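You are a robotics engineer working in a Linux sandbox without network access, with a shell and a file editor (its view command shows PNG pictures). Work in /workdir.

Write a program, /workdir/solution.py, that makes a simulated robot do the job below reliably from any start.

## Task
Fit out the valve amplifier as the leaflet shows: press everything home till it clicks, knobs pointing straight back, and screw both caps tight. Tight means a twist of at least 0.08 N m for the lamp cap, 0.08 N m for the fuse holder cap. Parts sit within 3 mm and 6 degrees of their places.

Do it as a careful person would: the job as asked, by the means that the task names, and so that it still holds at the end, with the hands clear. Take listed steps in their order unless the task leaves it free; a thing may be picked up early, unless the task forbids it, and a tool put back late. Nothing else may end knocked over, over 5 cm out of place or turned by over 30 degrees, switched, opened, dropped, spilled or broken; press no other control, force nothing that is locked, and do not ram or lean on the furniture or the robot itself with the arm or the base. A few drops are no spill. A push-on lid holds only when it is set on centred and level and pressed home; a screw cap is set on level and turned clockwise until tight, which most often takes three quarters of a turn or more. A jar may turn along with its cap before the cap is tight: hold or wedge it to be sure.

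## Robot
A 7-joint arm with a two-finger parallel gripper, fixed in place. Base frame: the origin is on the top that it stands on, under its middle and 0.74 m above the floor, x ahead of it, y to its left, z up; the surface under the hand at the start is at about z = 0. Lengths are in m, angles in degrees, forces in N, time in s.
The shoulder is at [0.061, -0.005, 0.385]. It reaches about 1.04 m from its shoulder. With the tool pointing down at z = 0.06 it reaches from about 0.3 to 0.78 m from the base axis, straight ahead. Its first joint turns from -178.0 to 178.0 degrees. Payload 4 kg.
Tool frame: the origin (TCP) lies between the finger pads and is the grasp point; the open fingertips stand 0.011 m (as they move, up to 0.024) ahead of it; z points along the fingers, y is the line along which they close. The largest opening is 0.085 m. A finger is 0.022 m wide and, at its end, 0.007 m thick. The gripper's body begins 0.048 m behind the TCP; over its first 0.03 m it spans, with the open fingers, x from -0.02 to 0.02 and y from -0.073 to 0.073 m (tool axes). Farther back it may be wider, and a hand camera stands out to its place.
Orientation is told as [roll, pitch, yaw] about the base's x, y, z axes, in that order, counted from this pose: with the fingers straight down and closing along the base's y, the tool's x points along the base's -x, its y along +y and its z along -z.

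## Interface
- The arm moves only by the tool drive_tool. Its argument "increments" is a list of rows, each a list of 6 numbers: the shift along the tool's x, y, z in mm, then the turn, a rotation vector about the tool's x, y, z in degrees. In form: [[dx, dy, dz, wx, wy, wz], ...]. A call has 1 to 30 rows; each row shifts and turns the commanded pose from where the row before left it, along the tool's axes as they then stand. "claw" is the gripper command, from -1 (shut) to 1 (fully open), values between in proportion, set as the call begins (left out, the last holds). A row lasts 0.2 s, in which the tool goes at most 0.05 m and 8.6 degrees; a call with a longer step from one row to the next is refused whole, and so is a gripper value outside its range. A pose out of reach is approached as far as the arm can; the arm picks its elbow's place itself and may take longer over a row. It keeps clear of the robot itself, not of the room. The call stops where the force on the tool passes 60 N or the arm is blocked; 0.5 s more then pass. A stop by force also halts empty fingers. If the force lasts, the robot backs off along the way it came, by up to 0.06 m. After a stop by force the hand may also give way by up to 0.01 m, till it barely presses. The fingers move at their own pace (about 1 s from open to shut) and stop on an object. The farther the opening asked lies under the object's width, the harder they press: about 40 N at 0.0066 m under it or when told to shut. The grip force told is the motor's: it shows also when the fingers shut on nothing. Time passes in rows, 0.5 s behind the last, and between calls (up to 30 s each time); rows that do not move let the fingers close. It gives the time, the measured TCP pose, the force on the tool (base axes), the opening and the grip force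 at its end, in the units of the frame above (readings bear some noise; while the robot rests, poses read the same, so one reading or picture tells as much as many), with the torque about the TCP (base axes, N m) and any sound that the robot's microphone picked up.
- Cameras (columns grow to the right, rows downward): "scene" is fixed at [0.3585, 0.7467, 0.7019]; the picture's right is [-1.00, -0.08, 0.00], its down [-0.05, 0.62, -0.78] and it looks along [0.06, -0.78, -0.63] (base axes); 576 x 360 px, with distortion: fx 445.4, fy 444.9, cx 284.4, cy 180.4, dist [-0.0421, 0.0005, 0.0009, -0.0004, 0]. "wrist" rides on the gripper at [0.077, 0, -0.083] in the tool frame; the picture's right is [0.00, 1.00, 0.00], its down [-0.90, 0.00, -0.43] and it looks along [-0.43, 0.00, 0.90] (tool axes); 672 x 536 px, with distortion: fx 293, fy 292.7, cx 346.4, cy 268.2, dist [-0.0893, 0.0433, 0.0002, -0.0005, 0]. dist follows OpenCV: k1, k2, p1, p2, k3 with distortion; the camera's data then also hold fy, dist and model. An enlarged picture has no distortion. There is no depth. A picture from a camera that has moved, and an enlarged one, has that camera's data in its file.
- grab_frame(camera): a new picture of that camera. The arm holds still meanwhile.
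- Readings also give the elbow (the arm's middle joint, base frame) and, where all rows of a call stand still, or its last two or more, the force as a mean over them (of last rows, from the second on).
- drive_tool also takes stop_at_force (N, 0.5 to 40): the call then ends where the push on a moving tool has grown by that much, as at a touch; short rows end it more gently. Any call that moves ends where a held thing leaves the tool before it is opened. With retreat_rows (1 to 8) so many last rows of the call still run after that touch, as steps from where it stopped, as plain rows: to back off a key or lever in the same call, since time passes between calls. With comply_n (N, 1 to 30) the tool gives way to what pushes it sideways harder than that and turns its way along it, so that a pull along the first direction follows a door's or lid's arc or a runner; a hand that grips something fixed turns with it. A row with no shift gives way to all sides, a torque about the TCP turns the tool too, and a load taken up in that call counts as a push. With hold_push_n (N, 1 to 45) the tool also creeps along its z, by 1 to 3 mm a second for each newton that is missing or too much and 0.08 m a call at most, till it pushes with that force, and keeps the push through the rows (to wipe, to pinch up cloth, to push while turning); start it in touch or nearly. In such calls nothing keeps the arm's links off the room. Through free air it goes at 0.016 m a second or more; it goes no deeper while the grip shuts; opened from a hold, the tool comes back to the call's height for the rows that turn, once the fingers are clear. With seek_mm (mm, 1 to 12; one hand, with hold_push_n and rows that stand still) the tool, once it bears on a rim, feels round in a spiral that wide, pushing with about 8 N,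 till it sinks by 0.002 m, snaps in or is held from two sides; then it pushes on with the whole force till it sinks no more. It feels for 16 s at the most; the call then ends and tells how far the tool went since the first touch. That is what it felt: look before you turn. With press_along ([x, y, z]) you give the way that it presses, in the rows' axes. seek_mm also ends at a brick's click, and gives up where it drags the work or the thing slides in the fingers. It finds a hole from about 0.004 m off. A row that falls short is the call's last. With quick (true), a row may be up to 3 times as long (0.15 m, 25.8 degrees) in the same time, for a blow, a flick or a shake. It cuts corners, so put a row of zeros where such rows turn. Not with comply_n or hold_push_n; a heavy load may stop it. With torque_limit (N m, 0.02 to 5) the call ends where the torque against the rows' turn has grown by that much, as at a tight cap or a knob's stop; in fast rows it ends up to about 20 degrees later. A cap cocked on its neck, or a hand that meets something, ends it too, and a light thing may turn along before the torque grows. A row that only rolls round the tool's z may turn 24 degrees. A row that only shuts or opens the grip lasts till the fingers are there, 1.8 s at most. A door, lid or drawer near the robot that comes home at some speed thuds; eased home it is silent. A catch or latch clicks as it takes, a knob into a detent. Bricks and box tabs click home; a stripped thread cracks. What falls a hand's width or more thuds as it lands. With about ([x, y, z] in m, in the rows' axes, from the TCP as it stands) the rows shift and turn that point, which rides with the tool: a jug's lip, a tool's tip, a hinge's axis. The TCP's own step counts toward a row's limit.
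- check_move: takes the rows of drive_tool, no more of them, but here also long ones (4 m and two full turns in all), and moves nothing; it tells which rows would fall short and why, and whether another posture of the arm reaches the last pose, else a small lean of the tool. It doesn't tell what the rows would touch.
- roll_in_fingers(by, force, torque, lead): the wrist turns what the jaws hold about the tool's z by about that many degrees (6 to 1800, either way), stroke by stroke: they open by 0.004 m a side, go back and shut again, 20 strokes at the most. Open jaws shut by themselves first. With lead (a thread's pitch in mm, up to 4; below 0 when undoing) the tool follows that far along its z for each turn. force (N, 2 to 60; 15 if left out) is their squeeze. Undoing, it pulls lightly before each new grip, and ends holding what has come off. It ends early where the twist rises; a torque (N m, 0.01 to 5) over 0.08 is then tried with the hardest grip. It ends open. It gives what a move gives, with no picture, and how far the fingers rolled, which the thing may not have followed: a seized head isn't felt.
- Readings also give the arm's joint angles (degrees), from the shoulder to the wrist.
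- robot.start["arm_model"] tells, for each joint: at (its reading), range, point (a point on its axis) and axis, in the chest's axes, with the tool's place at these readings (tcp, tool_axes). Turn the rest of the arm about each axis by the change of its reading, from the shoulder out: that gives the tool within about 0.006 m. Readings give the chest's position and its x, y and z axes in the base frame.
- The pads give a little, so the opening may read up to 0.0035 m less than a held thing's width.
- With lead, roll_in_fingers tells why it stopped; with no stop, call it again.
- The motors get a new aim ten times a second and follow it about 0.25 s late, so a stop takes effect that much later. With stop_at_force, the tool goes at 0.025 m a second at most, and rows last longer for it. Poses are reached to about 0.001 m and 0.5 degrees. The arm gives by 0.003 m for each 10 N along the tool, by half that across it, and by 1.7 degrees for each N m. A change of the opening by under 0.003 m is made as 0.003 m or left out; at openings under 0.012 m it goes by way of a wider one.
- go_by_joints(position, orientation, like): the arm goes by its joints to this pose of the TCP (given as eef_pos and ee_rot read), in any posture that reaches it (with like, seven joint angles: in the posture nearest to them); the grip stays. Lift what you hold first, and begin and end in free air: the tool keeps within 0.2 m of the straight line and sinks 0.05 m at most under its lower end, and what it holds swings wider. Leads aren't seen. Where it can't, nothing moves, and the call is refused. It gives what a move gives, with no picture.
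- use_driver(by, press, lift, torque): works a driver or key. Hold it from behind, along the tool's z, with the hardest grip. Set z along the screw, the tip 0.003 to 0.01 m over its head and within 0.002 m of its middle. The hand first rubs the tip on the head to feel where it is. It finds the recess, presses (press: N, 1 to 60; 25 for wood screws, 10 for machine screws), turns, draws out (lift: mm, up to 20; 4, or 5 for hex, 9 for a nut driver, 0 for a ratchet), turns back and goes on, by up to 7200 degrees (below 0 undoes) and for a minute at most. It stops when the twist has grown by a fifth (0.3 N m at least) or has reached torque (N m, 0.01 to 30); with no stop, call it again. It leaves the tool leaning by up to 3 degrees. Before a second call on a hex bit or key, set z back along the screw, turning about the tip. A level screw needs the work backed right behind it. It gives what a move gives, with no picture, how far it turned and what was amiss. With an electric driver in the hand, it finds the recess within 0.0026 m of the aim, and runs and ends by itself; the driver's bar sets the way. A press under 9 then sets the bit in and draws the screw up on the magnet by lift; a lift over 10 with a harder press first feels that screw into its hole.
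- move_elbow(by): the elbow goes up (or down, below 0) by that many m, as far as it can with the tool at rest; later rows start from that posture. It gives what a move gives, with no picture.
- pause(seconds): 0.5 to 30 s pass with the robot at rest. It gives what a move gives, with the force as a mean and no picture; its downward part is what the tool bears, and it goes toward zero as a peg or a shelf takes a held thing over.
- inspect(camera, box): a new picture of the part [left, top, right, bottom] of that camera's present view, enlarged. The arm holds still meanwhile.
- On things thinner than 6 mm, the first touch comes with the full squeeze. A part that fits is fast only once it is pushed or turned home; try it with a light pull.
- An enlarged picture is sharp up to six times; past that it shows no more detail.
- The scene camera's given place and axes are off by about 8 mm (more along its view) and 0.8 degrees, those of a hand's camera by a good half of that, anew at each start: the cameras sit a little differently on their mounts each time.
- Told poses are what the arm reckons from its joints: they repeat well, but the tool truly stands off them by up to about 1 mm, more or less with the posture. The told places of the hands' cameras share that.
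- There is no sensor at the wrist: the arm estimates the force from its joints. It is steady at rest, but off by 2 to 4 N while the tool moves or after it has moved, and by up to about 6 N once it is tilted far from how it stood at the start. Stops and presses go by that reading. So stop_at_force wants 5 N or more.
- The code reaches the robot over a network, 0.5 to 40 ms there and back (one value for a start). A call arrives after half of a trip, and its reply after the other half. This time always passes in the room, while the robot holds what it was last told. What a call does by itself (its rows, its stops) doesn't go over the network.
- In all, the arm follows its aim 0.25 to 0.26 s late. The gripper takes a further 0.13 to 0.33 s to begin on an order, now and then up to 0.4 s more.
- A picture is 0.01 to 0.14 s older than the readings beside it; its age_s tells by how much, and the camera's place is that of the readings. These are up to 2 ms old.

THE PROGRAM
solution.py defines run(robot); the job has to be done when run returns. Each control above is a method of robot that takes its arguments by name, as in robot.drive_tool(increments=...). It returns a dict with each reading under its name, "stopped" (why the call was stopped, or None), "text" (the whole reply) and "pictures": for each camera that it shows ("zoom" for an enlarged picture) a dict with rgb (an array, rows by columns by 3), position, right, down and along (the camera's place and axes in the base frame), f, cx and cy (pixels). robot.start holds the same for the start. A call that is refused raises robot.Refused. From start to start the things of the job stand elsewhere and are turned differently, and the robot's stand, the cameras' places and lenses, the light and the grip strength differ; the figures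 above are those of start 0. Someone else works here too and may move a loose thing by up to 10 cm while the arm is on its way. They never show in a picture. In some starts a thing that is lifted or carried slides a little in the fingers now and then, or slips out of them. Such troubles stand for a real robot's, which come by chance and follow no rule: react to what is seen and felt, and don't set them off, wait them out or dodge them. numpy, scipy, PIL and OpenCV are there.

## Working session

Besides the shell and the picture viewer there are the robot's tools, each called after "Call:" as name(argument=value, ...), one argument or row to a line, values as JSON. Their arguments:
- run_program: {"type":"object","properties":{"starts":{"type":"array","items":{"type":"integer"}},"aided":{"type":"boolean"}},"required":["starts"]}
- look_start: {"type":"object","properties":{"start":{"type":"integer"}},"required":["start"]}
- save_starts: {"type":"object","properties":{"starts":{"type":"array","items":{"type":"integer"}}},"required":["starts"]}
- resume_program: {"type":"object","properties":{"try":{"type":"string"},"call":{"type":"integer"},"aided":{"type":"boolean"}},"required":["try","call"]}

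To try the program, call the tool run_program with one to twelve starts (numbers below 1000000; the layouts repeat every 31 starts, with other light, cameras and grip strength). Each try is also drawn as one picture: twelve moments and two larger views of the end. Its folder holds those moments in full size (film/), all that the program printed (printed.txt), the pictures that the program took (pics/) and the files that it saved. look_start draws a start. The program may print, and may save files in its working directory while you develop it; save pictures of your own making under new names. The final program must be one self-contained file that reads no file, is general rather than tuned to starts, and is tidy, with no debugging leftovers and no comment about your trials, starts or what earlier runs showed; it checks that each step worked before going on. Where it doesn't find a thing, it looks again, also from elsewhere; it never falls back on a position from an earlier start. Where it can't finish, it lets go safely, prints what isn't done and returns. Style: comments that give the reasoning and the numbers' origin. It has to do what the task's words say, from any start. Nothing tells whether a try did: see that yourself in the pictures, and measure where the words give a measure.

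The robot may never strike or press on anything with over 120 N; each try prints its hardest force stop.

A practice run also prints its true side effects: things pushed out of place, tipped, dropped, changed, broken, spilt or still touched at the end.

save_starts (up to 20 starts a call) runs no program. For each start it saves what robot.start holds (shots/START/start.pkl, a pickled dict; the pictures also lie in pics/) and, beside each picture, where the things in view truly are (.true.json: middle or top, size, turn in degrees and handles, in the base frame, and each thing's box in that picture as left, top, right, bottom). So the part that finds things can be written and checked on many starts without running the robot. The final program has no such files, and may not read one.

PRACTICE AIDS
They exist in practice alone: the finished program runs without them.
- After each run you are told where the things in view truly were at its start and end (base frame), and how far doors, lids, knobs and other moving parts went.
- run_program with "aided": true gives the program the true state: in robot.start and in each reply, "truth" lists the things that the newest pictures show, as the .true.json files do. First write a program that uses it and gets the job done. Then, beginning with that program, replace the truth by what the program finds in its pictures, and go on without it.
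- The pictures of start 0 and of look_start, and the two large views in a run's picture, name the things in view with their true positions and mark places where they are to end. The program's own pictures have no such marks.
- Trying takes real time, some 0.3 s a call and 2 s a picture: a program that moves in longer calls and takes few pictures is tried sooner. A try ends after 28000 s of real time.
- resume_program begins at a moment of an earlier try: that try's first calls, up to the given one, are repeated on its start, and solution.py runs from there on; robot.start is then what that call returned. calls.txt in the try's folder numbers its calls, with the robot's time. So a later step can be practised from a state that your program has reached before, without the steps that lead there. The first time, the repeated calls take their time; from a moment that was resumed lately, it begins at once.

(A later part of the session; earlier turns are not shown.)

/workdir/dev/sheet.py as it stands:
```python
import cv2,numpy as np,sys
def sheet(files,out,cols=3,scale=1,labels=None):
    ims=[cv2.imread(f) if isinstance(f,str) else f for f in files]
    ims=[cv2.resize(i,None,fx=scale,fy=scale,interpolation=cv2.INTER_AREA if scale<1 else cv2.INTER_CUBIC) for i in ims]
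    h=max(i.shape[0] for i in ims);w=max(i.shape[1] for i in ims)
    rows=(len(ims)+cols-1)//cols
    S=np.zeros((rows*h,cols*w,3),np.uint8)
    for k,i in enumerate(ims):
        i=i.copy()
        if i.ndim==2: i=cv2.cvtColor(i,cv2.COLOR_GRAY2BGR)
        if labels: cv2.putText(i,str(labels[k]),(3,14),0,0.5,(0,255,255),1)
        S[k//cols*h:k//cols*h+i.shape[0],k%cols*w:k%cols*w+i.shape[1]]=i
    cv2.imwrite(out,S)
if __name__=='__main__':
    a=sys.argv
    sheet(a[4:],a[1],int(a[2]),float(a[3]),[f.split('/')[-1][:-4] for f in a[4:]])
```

```bash
cd /workdir; grep -E "^(59[5-9]|60[0-9]|61[0-3]) " runs/020_start5/log.txt | cut -c1-260; cat src/20_robot.py
```

```text
595 drive incre=3 t 919.3 [247.3, 526.4, 67.4] [1, 0, 91] F [-0.4, 1.0, 0.9] Tz 0.17 w 67.6 0 q [76, 57, 11, 82, -16, 42, -147]  
596 inspect
597 drive incre=6 stop_=7.0 t 921.1 [247.5, 526.3, 39.6] [1, 0, 91] F [0.0, 1.2, 1.4] Tz 0.05 w 67.3 0 q [75, 60, 10, 82, -16, 39, -147]  
598 drive incre=2 stop_=7.0 t 922.0 [246.4, 526.7, 32.0] [1, 0, 91] F [-0.6, 0.4, 0.4] Tz 0.06 w 67.3 0 q [75, 61, 10, 82, -17, 39, -147]  
599 drive incre=2 stop_=7.0 t 922.9 [247.7, 526.6, 27.4] [1, 0, 91] F [-1.9, 0.7, 2.7] Tz 0.04 w 67.3 0 q [75, 62, 10, 81, -17, 39, -147]  
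600 drive incre=1 claw=-1.0 t 924.9 [247.8, 526.7, 27.7] [1, 0, 90] F [-0.7, -0.6, 4.2] Tz 0.06 w 55.1 40 q [75, 62, 10, 81, -17, 39, -147]  
601 drive incre=4 t 926.2 [247.1, 526.8, 47.6] [1, 0, 90] F [-0.2, -0.6, -0.5] Tz 0.03 w 55.1 40 q [76, 60, 11, 82, -16, 41, -147]  
602 drive incre=22 t 931.3 [151.2, 461.9, 109.4] [14, -4, 9] F [0.4, 1.0, -1.0] Tz 0.06 w 55.1 40 q [109, 50, 47, 118, -81, 35, -176]  
603 go_by_joints REFUSED it found no way there; nothing moved
604 drive incre=4 t 932.0 [151.0, 460.8, 109.3] [14, -4, 9] F [0.0, 0.7, 0.4] Tz 0.12 w 55.1 41 q [110, 50, 48, 118, -82, 36, -175]  
605 drive incre=4 t 932.7 [151.1, 461.0, 109.3] [14, -4, 9] F [-0.1, 0.6, 0.4] Tz 0.12 w 55.1 40 q [110, 50, 48, 118, -82, 36, -175]  
606 drive incre=4 t 934.1 [151.1, 460.9, 109.2] [14, -4, 9] F [-1.0, -0.8, 2.4] Tz -0.04 w 55.1 40 q [110, 51, 49, 118, -82, 37, -175]  
607 go_by_joints REFUSED it found no way there; nothing moved
608 drive incre=4 t 934.8 [151.1, 461.0, 109.3] [14, -4, 9] F [-1.1, -0.9, 2.5] Tz -0.04 w 55.1 40 q [110, 51, 49, 118, -82, 37, -175]  
609 drive incre=4 t 935.5 [151.1, 461.0, 109.3] [14, -4, 9] F [-1.0, -0.8, 2.5] Tz -0.03 w 55.1 40 q [110, 51, 49, 118, -82, 37, -175]  
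610 drive incre=4 t 936.7 [151.1, 460.9, 109.3] [14, -4, 9] F [-1.1, -0.9, 2.6] Tz -0.04 w 55.1 40 q [110, 51, 49, 118, -82, 37, -175]  
611 go_by_joints REFUSED it found no way there; nothing moved
612 drive incre=4 t 937.4 [151.1, 460.9, 109.3] [14, -4, 9] F [-1.1, -0.7, 2.4] Tz -0.03 w 55.1 40 q [110, 51, 49, 118, -82, 37, -175]  
613 drive incre=4 t 938.1 [151.1, 460.9, 109.3] [14, -4, 9] F [-1.0, -1.0, 2.6] Tz -0.03 w 55.1 41 q [110, 51, 49, 118, -82, 37, -175]  
# --------------------------------------------------------------------------------------
# The arm's links and the hand's shape
# --------------------------------------------------------------------------------------

# Link lengths and sideways offsets follow from the joint axes in robot.start["arm_model"].
SHOULDER = np.array([0.060, 0.0, 0.385])
UPPER_ARM, FOREARM, WRIST_TO_TCP = 0.4208, 0.3143, 0.3098
SHOULDER_ASIDE, ELBOW_ASIDE = -0.0118, 0.0128
# The joints' ranges, less some room for corrections. The elbow (joint 4, 145 degrees) keeps
# the wrist 0.245 m from the shoulder, so places near the base need a leaning tool.
JOINT_LIMIT = np.array([165, 118, 165, 142, 160, 110, 165])


def tool_pose(q):
    """The tool's pose at these joint angles."""
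    q = np.moveaxis(np.asarray(q, float), -1, 0)
    shoulder = about(UP, q[0]) @ about(Y, q[1])
    upper = shoulder @ about(UP, -q[2])
    fore = upper @ about(Y, q[3])
    rot = fore @ about(UP, -q[4]) @ about(Y, q[5]) @ about(UP, 180 - q[6])
    return Pose(SHOULDER + SHOULDER_ASIDE * shoulder[..., 1] + upper @ [0, ELBOW_ASIDE, UPPER_ARM]
                + FOREARM * fore[..., 2] + WRIST_TO_TCP * rot[..., 2], rot)


def all_postures(tool, swivels):
    """Joint angles for tool poses: (pose, choice, joint), with joint 3 at each of `swivels` and
    the wrist bent either way; and how awkward each is (infinite where it is out of range)."""
    wrist = (tool.pos - WRIST_TO_TCP * tool.axis - SHOULDER)[..., None, :]
    s3, c3 = np.sin(np.radians(swivels)), np.cos(np.radians(swivels))
    # The wrist's distance from the shoulder is a * cos(q4) + b * sin(q4) + a constant.
    a, b = 2 * UPPER_ARM * FOREARM, -2 * SHOULDER_ASIDE * FOREARM * s3
    rest = (dot(wrist, wrist) - UPPER_ARM ** 2 - FOREARM ** 2 - SHOULDER_ASIDE ** 2
            - ELBOW_ASIDE ** 2 - 2 * SHOULDER_ASIDE * ELBOW_ASIDE * c3)
    q4 = np.arctan2(b, a) + np.arccos(np.clip(rest / np.hypot(a, b), -1, 1))
    ahead = FOREARM * np.sin(q4) * c3 + ELBOW_ASIDE * s3
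    aside = SHOULDER_ASIDE + ELBOW_ASIDE * c3 - FOREARM * np.sin(q4) * s3
    out = np.sqrt(np.maximum(dot(wrist[..., :2], wrist[..., :2]) - aside ** 2, 0))
    q1 = bearing(wrist) - np.degrees(np.arctan2(aside, out))
    q2 = np.degrees(np.arctan2(out, wrist[..., 2])
                    - np.arctan2(ahead, UPPER_ARM + FOREARM * np.cos(q4)))
    q3, q4 = swivels + 0 * q4, np.degrees(q4)
    fore = about(UP, q1) @ about(Y, q2) @ about(UP, -q3) @ about(Y, q4)
    m = np.swapaxes(fore, -1, -2) @ tool.rot[..., None, :, :]
    q5, q6 = -bearing(m[..., 2]), angle_between(m[..., 2], UP)
    q7 = 180 - np.degrees(np.arctan2(m[..., 2, 1], -m[..., 2, 0]))
    q = wrap(np.concatenate([np.stack([q1, q2, q3, q4, q5, q6, q7], -1),
                             np.stack([q1, q2, q3, q4, q5 + 180, -q6, q7 + 180], -1)], -2))
    # A straight wrist is harmless while joint 6 can still pitch the tool (joint 5 near 0).
    nimble = np.hypot(np.sin(np.radians(q[..., 5])), 0.4 * np.cos(np.radians(q[..., 4])))
    room = JOINT_LIMIT - np.abs(q)
    cost = ((q[..., 2] / 40) ** 2 + (q[..., 4] / 110) ** 2 + 4 * np.maximum(0, 0.4 - nimble)
            + (np.maximum(0, 1 - room[..., 3:] / [6, 25, 25, 25]) ** 2).sum(-1))
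    fine = (room > 0).all(-1) & (q[..., 3] > 15) & (nimble > 0.2) & (np.tile(out, 2) > 0.05)
    return q, np.where(fine, cost, np.inf)


def posture(tool, near=None):
    """The handiest joint angles for tool poses, and their cost; `near` favours like angles."""
    q, cost = all_postures(tool, np.array([0, 5, -5, 11, -11, 19, -19, 29, -29, 41, -41, 55, -55.]))
    if near is not None:
        cost = cost + norm(q - near) / 60
    best = cost.argmin(-1)[..., None]
    return (np.take_along_axis(q, best[..., None], -2)[..., 0, :],
            np.take_along_axis(cost, best, -1)[..., 0])


def tip_reach(width):
    """How far the fingertips stand ahead of the TCP: they swing on links 57.5 mm long, which
    gives the 11 mm (open) to 24 mm (nearly shut) that the robot's description names."""
    return np.sqrt(0.0575 ** 2 - (width / 2 - 0.0057) ** 2) - 0.033


def hand_blocks(width):
    """The hand as convex blocks: (corners in the tool's frame, spacing of test points).
    Sizes in mm, from the robot's description and from pictures of the hand."""
    gap, tip = width / 2 / MM, tip_reach(width) / MM
    swing = np.arcsin(37 / 57.5) - np.arcsin((gap - 5.7) / 57.5)
    knuckle_y, knuckle_z = 30.6 + 31.8 * np.cos(swing - 0.13), -83.5 + 31.8 * np.sin(swing - 0.13)
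    finger = [  # two cross-sections each: (half width in x, least y, greatest y, z); spacing
        ((11, gap, gap + 7, tip), (11, gap, gap + 7.5, tip - 11), 3.7),
        ((11, gap, gap + 12, tip - 11), (11, gap, gap + 15, tip - 34), 6),
        ((14, gap, gap + 17, tip - 34), (14, gap + 2, gap + 31, tip - 46), 8),
        ((20, gap + 1, gap + 14, tip - 41), (20, 6, 22, -78), 11),
        ((14, gap + 18, gap + 31, tip - 48), (14, knuckle_y - 7, knuckle_y + 9, knuckle_z - 6), 11)]
    blocks = []
    for (near, far, spacing), side in itertools.product(finger, (1, -1)):
        blocks.append(([(x * half, side * y, z) for half, low, high, z in (near, far)
                        for y in (low, high) for x in (-1, 1)], spacing))
    for (xs, ys, zs), spacing in [
            (((-20, 20), (-42, 42), (-62, -90)), 13),     # palm
            (((-36, 36), (-38, 38), (-80, -140)), 16),    # the gripper's round base
            (((-54, -36), (-16, 16), (-84, -120)), 12),   # plug opposite the camera
            (((36, 66), (-8, 8), (-88, -118)), 14),       # camera's bracket
            (((62, 99), (-15, 15), (-76, -113)), 12),     # camera
            (((36, 76), (-47, 47), (-140, -182)), 20)]:   # housing on the wrist
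        blocks.append(([(x, y, z) for z in zs for y in ys for x in xs], spacing))
    return [(np.array(corners, float) * MM, spacing * MM) for corners, spacing in blocks]


def clustered(balls, size=20):
    """Balls (x, y, z, radius) in compact groups of equal size, by halving again and again."""
    if len(balls) <= size:
        return np.resize(balls, (1, size, 4))
    balls = balls[balls[:, np.ptp(balls[:, :3], axis=0).argmax()].argsort()]
    half = size * -(-len(balls) // (2 * size))
    return np.concatenate([clustered(balls[:half], size), clustered(balls[half:], size)])


@functools.lru_cache(64)
def hand_balls(width):
    """Groups of balls that cover the hand and the wrist, for tests of clearance.
    Coarser blocks get larger balls, so that nothing slips through between them."""
    balls = []
    for corners, spacing in hand_blocks(width):
        cube = corners.reshape(2, 2, 2, 3)
        counts = [int(np.ceil(norm(np.diff(cube, axis=k)).max() / spacing)) + 1 for k in range(3)]
        shares = np.stack(grid(*[np.linspace(0, 1, n) for n in counts]), -1)
        shares = shares[((shares == 0) | (shares == 1)).any(1)]
        weights = [np.stack([1 - s, s], -1) for s in shares.T]
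        points = np.einsum("na,nb,nc,abcd->nd", *weights, cube)
        balls.append(np.c_[points, np.full(len(points), max(0, spacing - 4 * MM) / 4)])
    wrist = [(0, 0, -z, 0.048) for z in np.arange(0.16, 0.28, 0.025)] + [(0, 0, -WRIST_TO_TCP, 0.075)]
    return np.concatenate([clustered(np.vstack(balls)), clustered(np.array(wrist))])
```

```bash
cd /workdir; cat dev/dev.py; cat dev/p2.py; cat dev/rn.py; cat build.sh
```

```text
# ---------------- development wrapper ----------------
import pickle, time, sys, traceback
TN={'knob':'amplifier knob','fuse':'mains fuse','bulb':'pilot bulb','shield':'valve shield','rectifier':'rectifier valve'}
class Spy:
    def __init__(s, robot):
        s.r=robot; s.start=robot.start; s.Refused=robot.Refused; s.n=0; s.f=open('log.txt','w'); s.e=open('ev.txt','w'); s.last=robot.start; s.truth=[]; s.widths={}; s.truths={}
    def ev(s,*a):
        print(s.n,'t%.0f'%s.last['time'],*a,file=s.e,flush=True); print('   #',*a,file=s.f,flush=True)
    def __getattr__(s,name):
        def call(**k):
            s.n+=1
            try: r=getattr(s.r,name)(**k)
            except s.Refused as e:
                print(s.n,name,'REFUSED',e,file=s.f); raise
            if name in('grab_frame','inspect'):
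                s.truth=r.get('truth',[]); s.widths[s.n]=s.last['width']; s.truths[s.n]=s.truth; print(s.n,name,file=s.f)
            elif 'eef_pos' in r:
                s.last=r
                kk={a:(b if a!='increments' else len(b)) for a,b in k.items() if a not in('like','position','orientation','press_along')}
                kk=' '.join('%s=%s'%(a[:5],round(b,2)) for a,b in kk.items())
                print(s.n,name[:5],kk,'t',r['time'],np.round(np.array(r['eef_pos'])*1e3,1).tolist(),np.round(r['ee_rot']).astype(int).tolist(),'F',r['ft_force'],'Tz',r['ft_torque'][2],'w',round(r['width']*1e3,1),round(r['gripper_force']),'q',[round(x) for x in r['joint angles']],r.get('heard') or '',(r['stopped'] or '')[:70],file=s.f,flush=True)
                if r.get('heard') and 'snap' not in str(r['heard']): s.ev('HEARD',r['heard'])
                if r['stopped'] and 'as was asked' not in r['stopped']: s.ev('STOP',r['stopped'][:110])
            return r
        return call
def mm(v): return '(%s)'%' '.join('%.1f'%x for x in np.asarray(v)*1e3)
def pdesc(p): return '%s %s %s'%(p.kind.name,'(%d %d %d)'%tuple(p.middle*1e3),'up%.0f'%angle_between(p.pose.axis,UP) if p.upright else 'LY%.0f/%.0f'%(bearing(p.pose.axis),angle_between(p.pose.axis,UP)))
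def terr(R,p):
    T=[t for t in R.truth if t['name']==TN.get(p.kind.name,p.kind.name)]
    if not T: return ''
    t=min(T,key=lambda t:norm(t['centre']-p.middle)); d=p.middle-t['centre']
    return 'T%s/%s'%(mm(d),t['tilt']) if norm(d)<0.03 else ''
def snap(job,name):
    b=job.bench; pk=lambda P:(np.array(P.pos),np.array(P.rot)); c=job.arm.calibration
    pickle.dump(dict(parts=[(p.kind.name,pk(p.pose),SEATS.index(p.seat) if p.seat else None) for p in b.parts],poses={f.name:pk(p) for f,p in b.poses.items()},
      clutter=[(c_.plan.middle,c_.level,c_.aside) for c_ in b.clutter],level=b.level,bare=b.bare,leaflet=b.leaflet and pk(b.leaflet),err=pk(c.mount_error),plate=c.plate_rgb,widths=job.arm.robot.widths,truths=job.arm.robot.truths if name=='end' else {},
      load=(job.mover.load.kind.name,pk(job.mover.load.pose)) if job.mover.load else None,tool=pk(job.arm.tool),failed=[pk(p) for p in job.planner.failed]),open(name+'.pkl','wb'))
def hook(owner,name,after=None,before=None):
    f=getattr(owner,name) if not isinstance(owner,dict) else owner[name]
    def g(*a,**k):
        c=before(*a,**k) if before else None
        r=f(*a,**k)
        if after: after(r,c,*a,**k)
        return r
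    if isinstance(owner,dict): owner[name]=g
    else: setattr(owner,name,g)
def run(robot):
    R=Spy(robot); job=Job(R); G=globals(); last={}; ev=R.ev; cpu=time.process_time(); troubles=[]
    def keep(key): return lambda r,c,*a,**k: last.__setitem__(key,r)
    for n in('fit_part','fit_either_way','fit_held','fit_fixture','along_pointer'): hook(G,n,keep(n))
    sc=lambda s:'%d/%d'%(s.edges*100,s.tints*100)
    hook(G,'calibrate',lambda r,c,*a:ev('calib',mm(r[0].pos),rotvec_of(r[0].rot).round(2),'chassis',mm(r[1].pos),'%.1f s%.2f'%(r[1].yaw,r[2])))
    hook(Surveyor,'study',lambda r,c,s,p:ev('study',mm(p[:2]),'missing',{k.name:n for k,n in s.missing().items()}))
    hook(Surveyor,'locate',lambda r,c,s,f,*a:r and ev('located',f.name,mm(s.bench.poses[f].pos),'%.1f'%s.bench.poses[f].yaw))
    hook(Surveyor,'examine',lambda r,c,s,p:ev('examine',pdesc(last['fit_either_way'].part),sc(last['fit_either_way']),'ok' if last['fit_either_way'].score>STRAY_SEEN else 'NO',terr(R,last['fit_either_way'].part)))
    hook(Surveyor,'search',lambda r,c,*a,**k:snap(job,'s%04d'%R.n))
    hook(Surveyor,'confirm',lambda r,c,s,p,P,**k:(len(P)==1 or not r) and ev(' glance',p.kind.name,sc(last['fit_part']),'d',mm(last['fit_part'].part.pose.pos-c.pos),'a%.1f'%angle_between(c.axis,last['fit_part'].part.pose.axis),'z%.1f'%(p.pose.pos[2]*1e3),
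         ('ptr %.1f%s'%(wrap(p.pose.yaw-job.bench.poses[CHASSIS].yaw-90),'' if last.get('along_pointer') else '?')) if p.kind is KNOB else '',terr(R,p),'' if r else 'FAIL'),lambda s,p,P,**k:p.pose)
    def tdesc(T):
        if not T: return None
        tool=T.part.pose@T.grip
        if not T.goals: return '%s c%.1f DRAG %s tilt%.0f'%(pdesc(T.part),T.cost,mm(T.drag),angle_between(tool.axis,-UP))
        g=T.goals[0]
        return '%s c%.1f %sa%.0f h%.0f tilt%.0f -> %s'%(pdesc(T.part),T.cost,'END ' if abs(T.grip.rot[2,1])>.7 else '',angle_between(T.grip.axis,-UP),T.grip.place([0,0,tip_reach(T.width)])[2]*1e3,angle_between(tool.axis,-UP),'seat' if g.seat and g.seat.fixture is CHASSIS else 'stand' if g.pose.axis[2]>.7 else 'lay')
    def planned(r,c,*a):
        ev('PLAN',tdesc(r),'cpu%.0f'%(time.process_time()-c))
        if not r or r.cost>6: snap(job,'p%04d'%R.n)
    for n in('next_transfer','clearing_transfer'): hook(Planner,n,planned,lambda *a:time.process_time())
    hook(Planner,'stroke',lambda r,c,*a:ev(' stroke tilt%.0f sweep%.0f'%(angle_between(r[0].axis,-UP),r[2])))
    hook(Handler,'grip',lambda r,c,s,tool,w,p:p.seat or ev(' grip w%.1f/%.1f f%.0f'%(s.arm.width*1e3,w*1e3,s.arm.reading['gripper_force']),'off',mm(tool.local(s.arm.tool.pos))))
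    def held(r,c,s,**k):
        if 'fit_held' not in last: return
        S=last.pop('fit_held'); d=(s.arm.tool@c).inverse()@S.part.pose
        ev(' held',sc(S),'d',mm(S.part.pose.pos-(s.arm.tool@c).pos),'a%.1f'%angle_between(d.axis,UP),('spin%.1f%s'%((c.inverse()@s.mover.load.pose).yaw,'' if last.get('along_pointer') else '?')) if S.part.kind is KNOB else '','TAKEN' if norm(c.pos-s.mover.load.pose.pos)>1e-5 else '',terr(R,S.part))
    hook(Handler,'measure_held',held,lambda s,**k:s.mover.load.pose)
    hook(Handler,'refit',lambda r,c,s,f:ev(' refit s%.2f'%last['fit_fixture'][1],mm((r@c).pos-c.pos),'%.2f'%r.yaw),lambda s,f:s.bench.poses[f])
    hook(Handler,'insert',lambda r,c,s,g,t:ev(' inserted foot',mm(s.held().pose.pos-s.bench.place(g.seat,0).pos),'clicks',s.arm.clicks-c),lambda s,*a:s.arm.clicks)
    hook(Handler,'press_on_top',lambda r,c,s,p:ev(' top press',p.clicked))
    hook(Handler,'true_pointer',lambda r,c,s,seat:ev(' trued by %.1f'%wrap(s.arm.tool.yaw-c),'left',last['along_pointer'] and round(wrap(last['along_pointer'].yaw-s.bench.place(seat,0).yaw),1)),lambda s,seat:s.arm.tool.yaw)
    hook(Handler,'screw_tight',lambda r,c,s,p:ev(' screwed',r))
    def rec(s,t,seat): ev('TROUBLE',t); troubles.append('%d:%s'%(R.n,str(t)[:40])); snap(job,'t%04d'%R.n)
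    hook(Job,'recover',None,rec)
    hook(Job,'fill',None,lambda s,seat:ev('== seat',SEATS.index(seat),seat.kind.name))
    G['print']=lambda *a,**k:__import__('builtins').print(*a,**k) if 'file' in k else None
    try:
        try: experiment(job,R) if "experiment" in G else job.run()
        except Trouble as t: ev('GAVE UP',t)
        job.finish()
    except Exception: ev('EXC',traceback.format_exc()); sys.stdout.write(traceback.format_exc()[-400:])
    snap(job,'end'); del G['print']
    print('done',len(job.done),'t%.0f'%R.last['time'],'cpu%.0f'%(time.process_time()-cpu),'calls',R.n,len(troubles),'troubles',' | '.join(troubles[:3]))
from rn import *
import bn,sv
def pdesc(p): return '%s %s %s'%(p.kind.name,'(%d %d %d)'%tuple(p.middle*1e3),'up' if p.upright else 'LY%.0f'%(bearing(p.pose.axis)))
def tdesc(T):
    if not T: return None
    tool=T.part.pose@T.grip
    if not T.goals: return '%s c%.1f DRAG %s tilt%.0f'%(T.part.kind.name,T.cost,(T.drag[:2]*1e3).round(),angle_between(tool.axis,-UP))
    g=T.goals[0]
    return '%s c%.1f %sa%.0f h%.0f tilt%.0f -> %s'%(T.part.kind.name+'*'*int(T.part.lying),T.cost,'END ' if abs(T.grip.rot[2,1])>.7 else '',angle_between(T.grip.axis,-UP),T.grip.place([0,0,tip_reach(T.width)])[2]*1e3,angle_between(tool.axis,-UP),'seat' if g.seat and g.seat.fixture is CHASSIS else 'stand' if g.pose.axis[2]>.7 else 'lay')
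def simulate(b,name,show=4):
    pl=Planner(b); t0=time.time()
    for seat in SEATS:
        out=[]
        while not b.occupant(seat) and len(out)<6:
            t=time.time(); T=pl.next_transfer(seat) or pl.clearing_transfer(seat.kind); out.append('%s t%.0f'%(tdesc(T),time.time()-t))
            if not T: break
            if not T.goals: T.part.pose=T.part.pose.shifted(T.drag); continue
            b.parts.remove(T.part); g,tool=pl.placing(Part(T.part.kind,T.grip.inverse()),T.width,T.goals); b.parts.append(T.part); T.part.pose=g.pose
            if g.seat is seat: T.part.seat=seat; T.part.pose=b.place(seat,seat.home)
        if not b.occupant(seat): p=b.loose(seat.kind)[0]; p.seat=seat; p.pose=b.place(seat,seat.home)
        if len(out)>1 or not T or T.cost>show: print(name,SEATS.index(seat),' | '.join(out),flush=True)
if __name__=='__main__':
  for s in sys.argv[1:]:
    if ':' in s: R=Run(s.split('/')[0]); b=R.bench(s.split('/')[1])
    else:
        s=int(s); b=bn.loadbench(s); _,raw,pic=sv.loadrun(s); b.leaflet=search_leaflet([pic(i) for i in range(7)],b.row())
    simulate(b,s)
from sol import *
import pickle,glob,json,os,time,sys
from sheet import sheet
KINDS={k.name:k for k in SEARCH_ORDER}
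def rundir(r): return glob.glob('/workdir/runs/%03d_start%s/'%(int(r.split(':')[0]),r.split(':')[1] if ':' in r else '*'))[0]
class Run:
    def __init__(s,r):
        s.d=rundir(r); f=s.d+'end.pkl'
        if not os.path.exists(f): f=sorted(glob.glob(s.d+'[spt][0-9]*.pkl'),key=lambda x:x[-8:])[-1]
        s.st=pickle.load(open(f,'rb')); s.cal=Calibration(Pose(*s.st['err']),s.st['plate'])
        files=sorted([f for f in glob.glob(s.d+'pics/*.png') if not os.path.basename(f).startswith('000')],key=lambda f:int(os.path.basename(f).split('_')[0]))
        calls=[int(l.split()[0]) for l in open(s.d+'calls.txt') if l.split()[-1] in('inspect','grab_frame')]
        mine=[int(l.split()[0]) for l in open(s.d+'log.txt') if l.split()[-1] in('inspect','grab_frame')]
        s.files=dict(zip(mine,files[len(files)-len(mine):] if len(files)>len(mine) else files))
    def pic(s,n,margin=3*MM):
        d=json.load(open(s.files[n][:-3]+'json')); d['rgb']=cv2.imread(s.files[n])[...,::-1]
        return Picture(d,s.cal,s.st['widths'].get(n,0.085),margin)
    def bench(s,name='end'):
        st=pickle.load(open(s.d+name+'.pkl','rb')); b=Bench(); b.level=st['level']; b.bare=st['bare']; b.leaflet=Pose(*st['leaflet']) if st.get('leaflet') else None
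        b.poses={f:Pose(*st['poses'][f.name]) for f in (CHASSIS,TRAY,RACK) if f.name in st['poses']}
        b.parts=[Part(KINDS[n],Pose(*p),None if k is None else SEATS[k]) for n,p,k in st['parts']]
        for mid,lv,aside in st['clutter']:
            c=Clutter.__new__(Clutter); c.plan=Plan(mid,0.26,2*MM); c.level=lv; c.aside=aside; b.clutter.append(c)
        b.st=st; return b
def bgr(P): return P.rgb[...,::-1].copy()
def dots(im,P,pts,col=(0,0,255),r=10):
    for u,v in P.project(pts): cv2.circle(im,(int(u*16),int(v*16)),r,col,-1,cv2.LINE_AA,4)
    return im
def draw(im,P,part,col=(0,0,255)):
    pts,_=part_edges(part.kind,[])(P,part.pose); return dots(im,P,part.pose.place(pts),col,14)
if __name__=='__main__':
    # rn.py cols scale run:start n n n run:start n n ...
    ims=[];lab=[]
    for a in sys.argv[3:]:
        if ':' in a: R=Run(a); name=a
        else:
            n=max([k for k in R.files if k<=int(a)] or [min(R.files)]); ims.append(R.files[n]); lab.append('%s #%d'%(name,n))
    sheet(ims,'/workdir/view/a.png',int(sys.argv[1]),float(sys.argv[2]),lab)
#!/bin/bash
cd /workdir; cat src/*.py > dev/sol.py; [ "$1" = "-n" ] || cat src/*.py "$@" > solution.py
```

```bash
cd /workdir; cat runs/020_start28/ev.txt | cut -c1-200 | grep -v refit | sed -n '30,200p'
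```

```text
147 t222  grip w20.9/20.0 f40 off (0.8 0.3 -0.6)
151 t229  held 97/55 d (-0.5 1.0 -1.4) a1.6 spin0.9  T(-1.2 0.4 -0.5)/0
156 t240 STOP stopped in row 2: it sank and bears again, or is held from two sides; the commanded pose is now the measured o
157 t240  trued by 0.0 left -0.4
160 t244  inserted foot (-0.5 0.2 55.0) clicks 1
163 t247  glance knob 93/79 d (0.1 0.7 -0.5) a2.5 z54.9 ptr 0.3 T(-0.4 0.7 -0.1)/0 
163 t247 == seat 3 knob
163 t247 PLAN knob (253 -181 17) up0 c1.2 a15 h10 tilt15 -> seat cpu0
167 t253  glance knob 84/67 d (1.1 -0.4 -0.0) a0.1 z8.4 ptr -54.9 T(-0.7 1.0 0.4)/0 
171 t258  grip w20.9/21.0 f40 off (0.7 -0.1 0.2)
175 t265  held 93/47 d (-0.7 -0.4 -1.3) a2.7 spin-0.2  T(-1.1 -0.1 -1.0)/0
180 t269  trued by 0.0 left 0.3
183 t272  inserted foot (-0.1 -0.3 55.3) clicks 1
186 t276  glance knob 95/71 d (0.3 0.3 -0.5) a1.5 z54.9 ptr -0.3  
186 t276 == seat 4 knob
186 t276 PLAN knob (254 -57 17) up0 c1.3 a15 h10 tilt15 -> seat cpu0
190 t280  glance knob 67/75 d (1.1 -0.4 -0.0) a0.1 z8.8 ptr -10.1 T(0.2 0.9 0.8)/0 
194 t285  grip w20.9/21.0 f40 off (0.1 -0.4 -0.7)
198 t290  held 94/33 d (-1.6 -0.1 -1.1) a1.8 spin0.0?  T(-0.5 0.6 -0.1)/0
203 t294  trued by 0.0 left None
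205 t297  inserted foot (0.8 -0.0 54.8) clicks 1
208 t300  glance knob 96/72 d (0.3 0.2 -0.5) a1.7 z54.8 ptr 0.2 T(-0.4 0.7 -0.2)/0 
208 t300 == seat 5 knob
208 t300 PLAN knob (296 -45 17) up0 c1.3 a15 h10 tilt15 -> seat cpu0
212 t305  glance knob 68/74 d (1.1 0.2 -0.0) a0.1 z8.7 ptr 20.0 T(0.1 1.4 0.7)/0 
216 t310  grip w20.4/21.0 f40 off (-0.0 0.2 -0.0)
220 t314  held 93/56 d (-1.4 -0.4 -1.3) a1.9 spin0.9  T(-0.1 1.1 -0.0)/0
226 t336  trued by 0.0 left -0.7
229 t339  inserted foot (0.0 -0.4 55.4) clicks 1
232 t342  glance knob 93/75 d (0.2 0.1 -0.3) a1.4 z54.9 ptr -2.0 T(-0.4 0.7 -0.1)/0 
232 t342 == seat 6 fuse
232 t342 PLAN fuse (206 -143 24) up2 c1.8 a22 h22 tilt21 -> seat cpu3
236 t350  glance fuse 80/21 d (0.9 -0.6 -0.0) a0.2 z8.7  T(-0.5 0.6 0.7)/0 
240 t356  grip w6.0/6.0 f38 off (0.8 0.4 -0.7)
243 t360  held 56/32 d (-2.4 -0.2 -0.5) a3.7  TAKEN T(-1.3 0.6 0.2)/3
247 t364  inserted foot (-0.1 -0.3 60.2) clicks 0
250 t367  glance fuse 93/72 d (-0.2 -0.3 -0.6) a1.0 z51.7  T(-0.8 0.6 -0.3)/0 
250 t367 == seat 7 bulb
250 t367 PLAN bulb (293 -229 5) LY-180/89 c12.0 END a90 h13 tilt8 -> lay cpu3
255 t379  glance bulb 43/67 d (-1.0 2.1 0.0) a1.3 z5.5   
259 t385 TROUBLE the fingers met something
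277 t401 study (293.1 -220.4) missing {}
277 t401 PLAN bulb (293 -229 5) LY-179/89 c15.2 END a90 h13 tilt8 -> lay cpu3
281 t410  glance bulb 54/62 d (0.0 0.1 -0.0) a0.2 z5.3   
285 t415  grip w26.4/26.5 f40 off (0.0 0.1 -0.5)
286 t415 STOP stopped in row 2: the force on the tool passed its limit at 60 N (the readings are from after the stop); the c
286 t415 TROUBLE the part slipped out of the fingers
287 t416 STOP stopped in row 3: the held thing left the tool; the commanded pose is now the measured one
287 t416 TROUBLE the part slipped out of the fingers
305 t435 study (292.8 -223.0) missing {'bulb': 1}
314 t446 examine bulb (285 -224 5) LY-179/88 67/52 ok 
314 t446 PLAN bulb (285 -224 5) LY-179/88 c12.4 DRAG (-125.0 0.0 0.0) tilt17 cpu2
318 t454  glance bulb 94/91 d (-0.2 -0.1 -0.0) a0.1 z5.0   
325 t467  glance bulb 39/9 d (0.3 -0.1 0.0) a0.2 z5.0   FAIL
325 t467 TROUBLE the bulb is not where it should be
344 t488 study (160.2 -225.1) missing {'bulb': 1}
353 t500 examine bulb (174 -224 5) LY180/88 93/72 ok 
353 t500 PLAN bulb (174 -224 5) LY180/88 c4.5 a22 h13 tilt66 -> seat cpu1
359 t513  glance bulb 97/86 d (-0.0 0.6 -0.0) a0.4 z5.2   
363 t518  grip w10.3/11.0 f40 off (-0.2 0.5 0.5)
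369 t536  held 98/87 d (-0.7 -0.5 0.2) a1.0   
373 t539  inserted foot (0.5 0.3 57.5) clicks 0
376 t541  glance bulb 97/42 d (-0.4 -0.2 0.5) a0.1 z54.1   
386 t554  top press True
387 t554  glance bulb 99/35 d (-0.3 0.0 0.9) a0.0 z53.2   
387 t554 == seat 8 fuse cap
387 t554 PLAN fuse cap (209 -91 19) up1 c0.8 a22 h6 tilt22 -> seat cpu0
391 t558  glance fuse cap 90/58 d (0.3 -1.0 -0.1) a0.1 z9.3   
395 t564  grip w20.9/21.0 f40 off (0.1 0.2 0.3)
398 t568  held 92/44 d (-1.2 -0.2 -1.0) a1.3   
403 t578 STOP stopped in row 2: it sank and bears again, or is held from two sides; the commanded pose is now the measured o
406 t581  inserted foot (1.7 0.0 71.9) clicks 0
409 t584  glance fuse cap 96/67 d (-0.1 -0.4 0.1) a0.9 z71.4   
409 t584  stroke tilt23 sweep90
515 t751  screwed True
516 t751  glance fuse cap 97/59 d (0.3 0.2 -0.2) a0.3 z68.8   
516 t751 == seat 9 lamp cap
516 t751 PLAN lamp cap (210 -42 24) up0 c0.5 a22 h10 tilt22 -> seat cpu0
520 t754  glance lamp cap 90/35 d (-1.1 -1.0 0.0) a0.1 z9.0   
524 t759  grip w22.1/23.0 f40 off (-0.3 -0.5 0.3)
528 t764  held 87/62 d (-0.0 0.1 -0.2) a0.4   
535 t772  inserted foot (0.9 0.6 61.4) clicks 0
538 t776  glance lamp cap 94/40 d (0.8 0.3 0.6) a0.4 z62.1   
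538 t776  stroke tilt22 sweep105
638 t935  screwed True
639 t935  glance lamp cap 85/37 d (0.5 0.3 -0.1) a0.1 z59.1   
639 t935 == seat 10 preamp valve
639 t935 PLAN preamp valve (238 581 40) up1 c0.2 a0 h24 tilt1 -> seat cpu0
644 t946  glance preamp valve 85/76 d (-0.7 0.1 0.0) a0.1 z13.5  T(-0.5 -0.1 -0.0)/0 
648 t952  grip w20.9/21.0 f40 off (0.1 -0.0 -0.7)
652 t959  held 85/92 d (0.0 -0.2 -0.4) a0.2   T(-0.5 0.6 -0.1)/2
659 t966  inserted foot (0.9 0.6 53.1) clicks 1
662 t969  glance preamp valve 97/84 d (0.7 0.7 -0.0) a0.2 z53.3  T(-0.3 1.2 -0.2)/0 
662 t969 == seat 11 preamp valve
662 t969 PLAN preamp valve (237 522 41) up0 c0.2 a0 h24 tilt0 -> seat cpu0
668 t977  glance preamp valve 84/81 d (0.5 -0.4 0.0) a0.0 z13.6  T(0.1 0.1 0.1)/0 
672 t982  grip w20.9/21.0 f40 off (-0.1 0.0 -0.3)
676 t989  held 80/89 d (-0.1 -0.4 -0.0) a1.5   T(0.3 1.3 1.1)/1
683 t996  inserted foot (0.5 0.7 53.3) clicks 1
686 t999  glance preamp valve 95/81 d (0.3 0.5 -0.0) a0.6 z53.3  T(-0.2 0.9 -0.2)/0 
686 t999 == seat 12 preamp valve
686 t999 PLAN preamp valve (225 417 11) LY166/90 c9.3 END a90 h28 tilt8 -> lay cpu2
690 t1009  glance preamp valve 72/82 d (0.3 -0.1 0.0) a0.4 z10.9  T(-0.5 0.2 0.1)/90 
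694 t1014  grip w55.2/55.0 f40 off (-0.7 0.4 -0.2)
704 t1033  glance preamp valve 82/73 d (-5.1 3.6 -0.3) a13.4 z10.8  T(-0.6 0.1 1.1)/90 
704 t1033 PLAN preamp valve (90 360 11) LY47/89 c3.8 a52 h34 tilt37 -> seat cpu0
709 t1042  glance preamp valve 75/86 d (0.5 0.2 0.0) a0.5 z10.8  T(0.1 0.1 1.1)/90 
713 t1046  grip w20.4/21.0 f40 off (-0.2 -0.0 -1.0)
717 t1055  held 84/92 d (1.6 -0.1 0.8) a1.0  TAKEN T(-0.3 1.3 0.6)/1
724 t1063  inserted foot (0.6 0.0 53.5) clicks 1
727 t1065  glance preamp valve 87/84 d (-1.3 0.3 0.1) a0.6 z53.5  T(-1.4 1.1 -0.0)/2 
727 t1065 == seat 13 shield
727 t1065 PLAN shield (347 -178 39) up0 c0.2 a0 h24 tilt0 -> seat cpu0
732 t1076  glance shield 89/64 d (-0.7 0.5 -0.1) a0.2 z7.9  T(-1.2 1.9 -0.1)/0 
736 t1082  grip w28.8/29.0 f40 off (0.3 0.8 -0.1)
740 t1089  held 90/53 d (-1.1 -0.5 -1.0) a0.3   T(-1.2 -0.4 -1.2)/0
745 t1100 STOP stopped in row 2: it sank and bears again, or is held from two sides; the commanded pose is now the measured o
748 t1104  inserted foot (1.3 0.6 50.8) clicks 0
751 t1107  glance shield 50/64 d (0.3 0.1 0.3) a1.7 z62.7  T(-1.3 -0.1 8.7)/0 
762 t1125  top press True
763 t1125  glance shield 94/94 d (0.6 -0.7 -0.5) a1.5 z52.1  T(-0.5 -0.2 0.1)/0 
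763 t1125 == seat 14 shield
763 t1125 PLAN shield (347 -113 38) up0 c0.2 a0 h24 tilt0 -> seat cpu0
768 t1136  glance shield 85/63 d (-0.7 0.3 -0.1) a0.1 z7.8  T(-1.1 1.6 -0.2)/0 
772 t1142  grip w27.6/29.0 f40 off (0.8 0.0 1.0)
776 t1149  held 89/49 d (-0.6 -1.0 -0.8) a0.4   T(-0.9 -0.4 -1.0)/0
783 t1159  inserted foot (0.3 0.0 53.2) clicks 0
786 t1162  glance shield 47/67 d (-0.1 -0.2 -0.3) a0.9 z62.0  T(-1.2 -0.6 8.0)/0 
797 t1180  top press True
798 t1180  glance shield 94/94 d (0.8 -0.1 -0.9) a1.1 z51.7  T(-0.1 0.1 -0.3)/0 
798 t1180 == seat 15 shield
798 t1180 PLAN shield (369 -52 23) LY43/91 c4.0 a68 h32 tilt23 -> seat cpu0
804 t1196  glance shield 69/81 d (-3.2 2.4 0.0) a0.1 z24.1  T(-0.5 1.2 1.6)/89 
804 t1196 TROUBLE the shield has shifted
806 t1199 PLAN shield (366 -49 23) LY43/91 c4.1 a68 h28 tilt23 -> seat cpu0
810 t1202  glance shield 67/80 d (-0.2 0.2 -0.1) a0.3 z23.9  T(-0.8 1.5 1.6)/89 
814 t1207  grip w27.6/29.0 f40 off (0.6 0.1 0.1)
820 t1221  held 90/59 d (3.1 -0.9 0.6) a1.1   T(-0.0 0.7 0.6)/180
826 t1241  held 87/59 d (2.6 -0.8 0.1) a0.8  TAKEN T(0.0 1.2 0.1)/179
831 t1261  held 90/64 d (0.4 0.1 0.2) a0.1   T(-0.2 1.6 0.3)/180
836 t1282  held 90/61 d (0.1 0.1 -0.0) a0.1   T(0.6 1.2 0.4)/180
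837 t1283 TROUBLE the shield does not go in
839 t1284  held 91/63 d (0.5 -0.1 0.0) a0.2   T(0.3 1.6 0.7)/180
845 t1305  held 89/60 d (0.6 0.0 0.1) a0.3   T(0.0 1.3 0.0)/180
850 t1325  held 92/61 d (0.4 0.1 0.5) a0.3   T(-0.2 1.2 0.3)/180
855 t1345  held 90/61 d (0.2 -0.1 0.6) a0.0   T(-0.0 1.4 0.7)/179
856 t1347 TROUBLE the shield does not go in
859 t1355  held 92/86 d (-0.1 -0.2 0.1) a0.1   T(-0.7 1.1 -1.4)/90
864 t1361  glance shield 91/85 d (0.2 -0.1 -0.1) a0.1 z13.0  T(-0.6 1.0 -1.0)/90 
864 t1361 PLAN shield (90 419 12) LY150/90 c1.5 a22 h24 tilt68 -> seat cpu0
870 t1367  glance shield 79/83 d (0.1 0.3 0.0) a0.3 z13.0  T(-0.6 1.2 -1.1)/90 
874 t1372  grip w27.6/29.0 f40 off (0.3 -0.3 0.3)
879 t1383  held 77/82 d (-0.6 0.1 0.4) a0.3  TAKEN T(-1.3 0.5 -0.4)/180
885 t1403  held 75/77 d (0.3 0.0 -0.2) a0.3   T(-2.2 1.2 -0.0)/179
890 t1423  held 74/77 d (-0.0 0.0 -0.1) a0.2   T(-2.0 0.3 -0.3)/179
895 t1444  held 74/75 d (0.1 -0.1 0.1) a0.2   T(-2.2 1.1 -0.1)/179
896 t1445 TROUBLE the shield does not go in
898 t1446  held 78/83 d (0.2 0.0 -0.3) a0.1   T(-2.0 1.0 -0.8)/180
904 t1467  held 75/74 d (0.1 -0.1 -0.2) a0.3   T(-1.4 1.1 -0.6)/180
909 t1487  held 73/76 d (-0.3 -0.1 -0.2) a0.1   T(-2.1 0.4 -0.2)/179
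914 t1507  held 72/75 d (0.1 0.0 0.1) a0.4   T(-2.1 1.2 -0.7)/180
915 t1509 TROUBLE the shield does not go in
918 t1514  held 78/11 d (-0.0 0.4 0.0) a0.1   T(-0.4 -0.2 -0.8)/180
923 t1520  glance shield 66/38 d (0.3 0.5 -0.1) a0.1 z-0.6  T(0.2 -0.4 -0.6)/180 
923 t1520 PLAN shield (150 450 30) up0 c0.3 a0 h20 tilt0 -> seat cpu0
927 t1524  glance shield 81/92 d (-0.6 -0.1 -0.1) a0.3 z-0.6  T(-0.2 -0.3 -0.6)/180 
931 t1530  grip w28.8/29.0 f39 off (-0.2 0.3 -0.7)
935 t1535  held 74/63 d (-0.4 -0.4 -1.4) a0.4   T(-1.4 -0.7 -1.5)/180
941 t1555  held 67/70 d (-0.8 -0.4 -1.4) a0.3   T(-1.5 -0.3 -1.8)/180
946 t1576  held 73/74 d (-1.0 -0.9 -0.6) a2.0  TAKEN T(-1.7 -0.1 -1.4)/178
951 t1596  held 72/78 d (-0.1 -0.2 0.2) a1.2   T(-0.9 0.2 -1.2)/179
```

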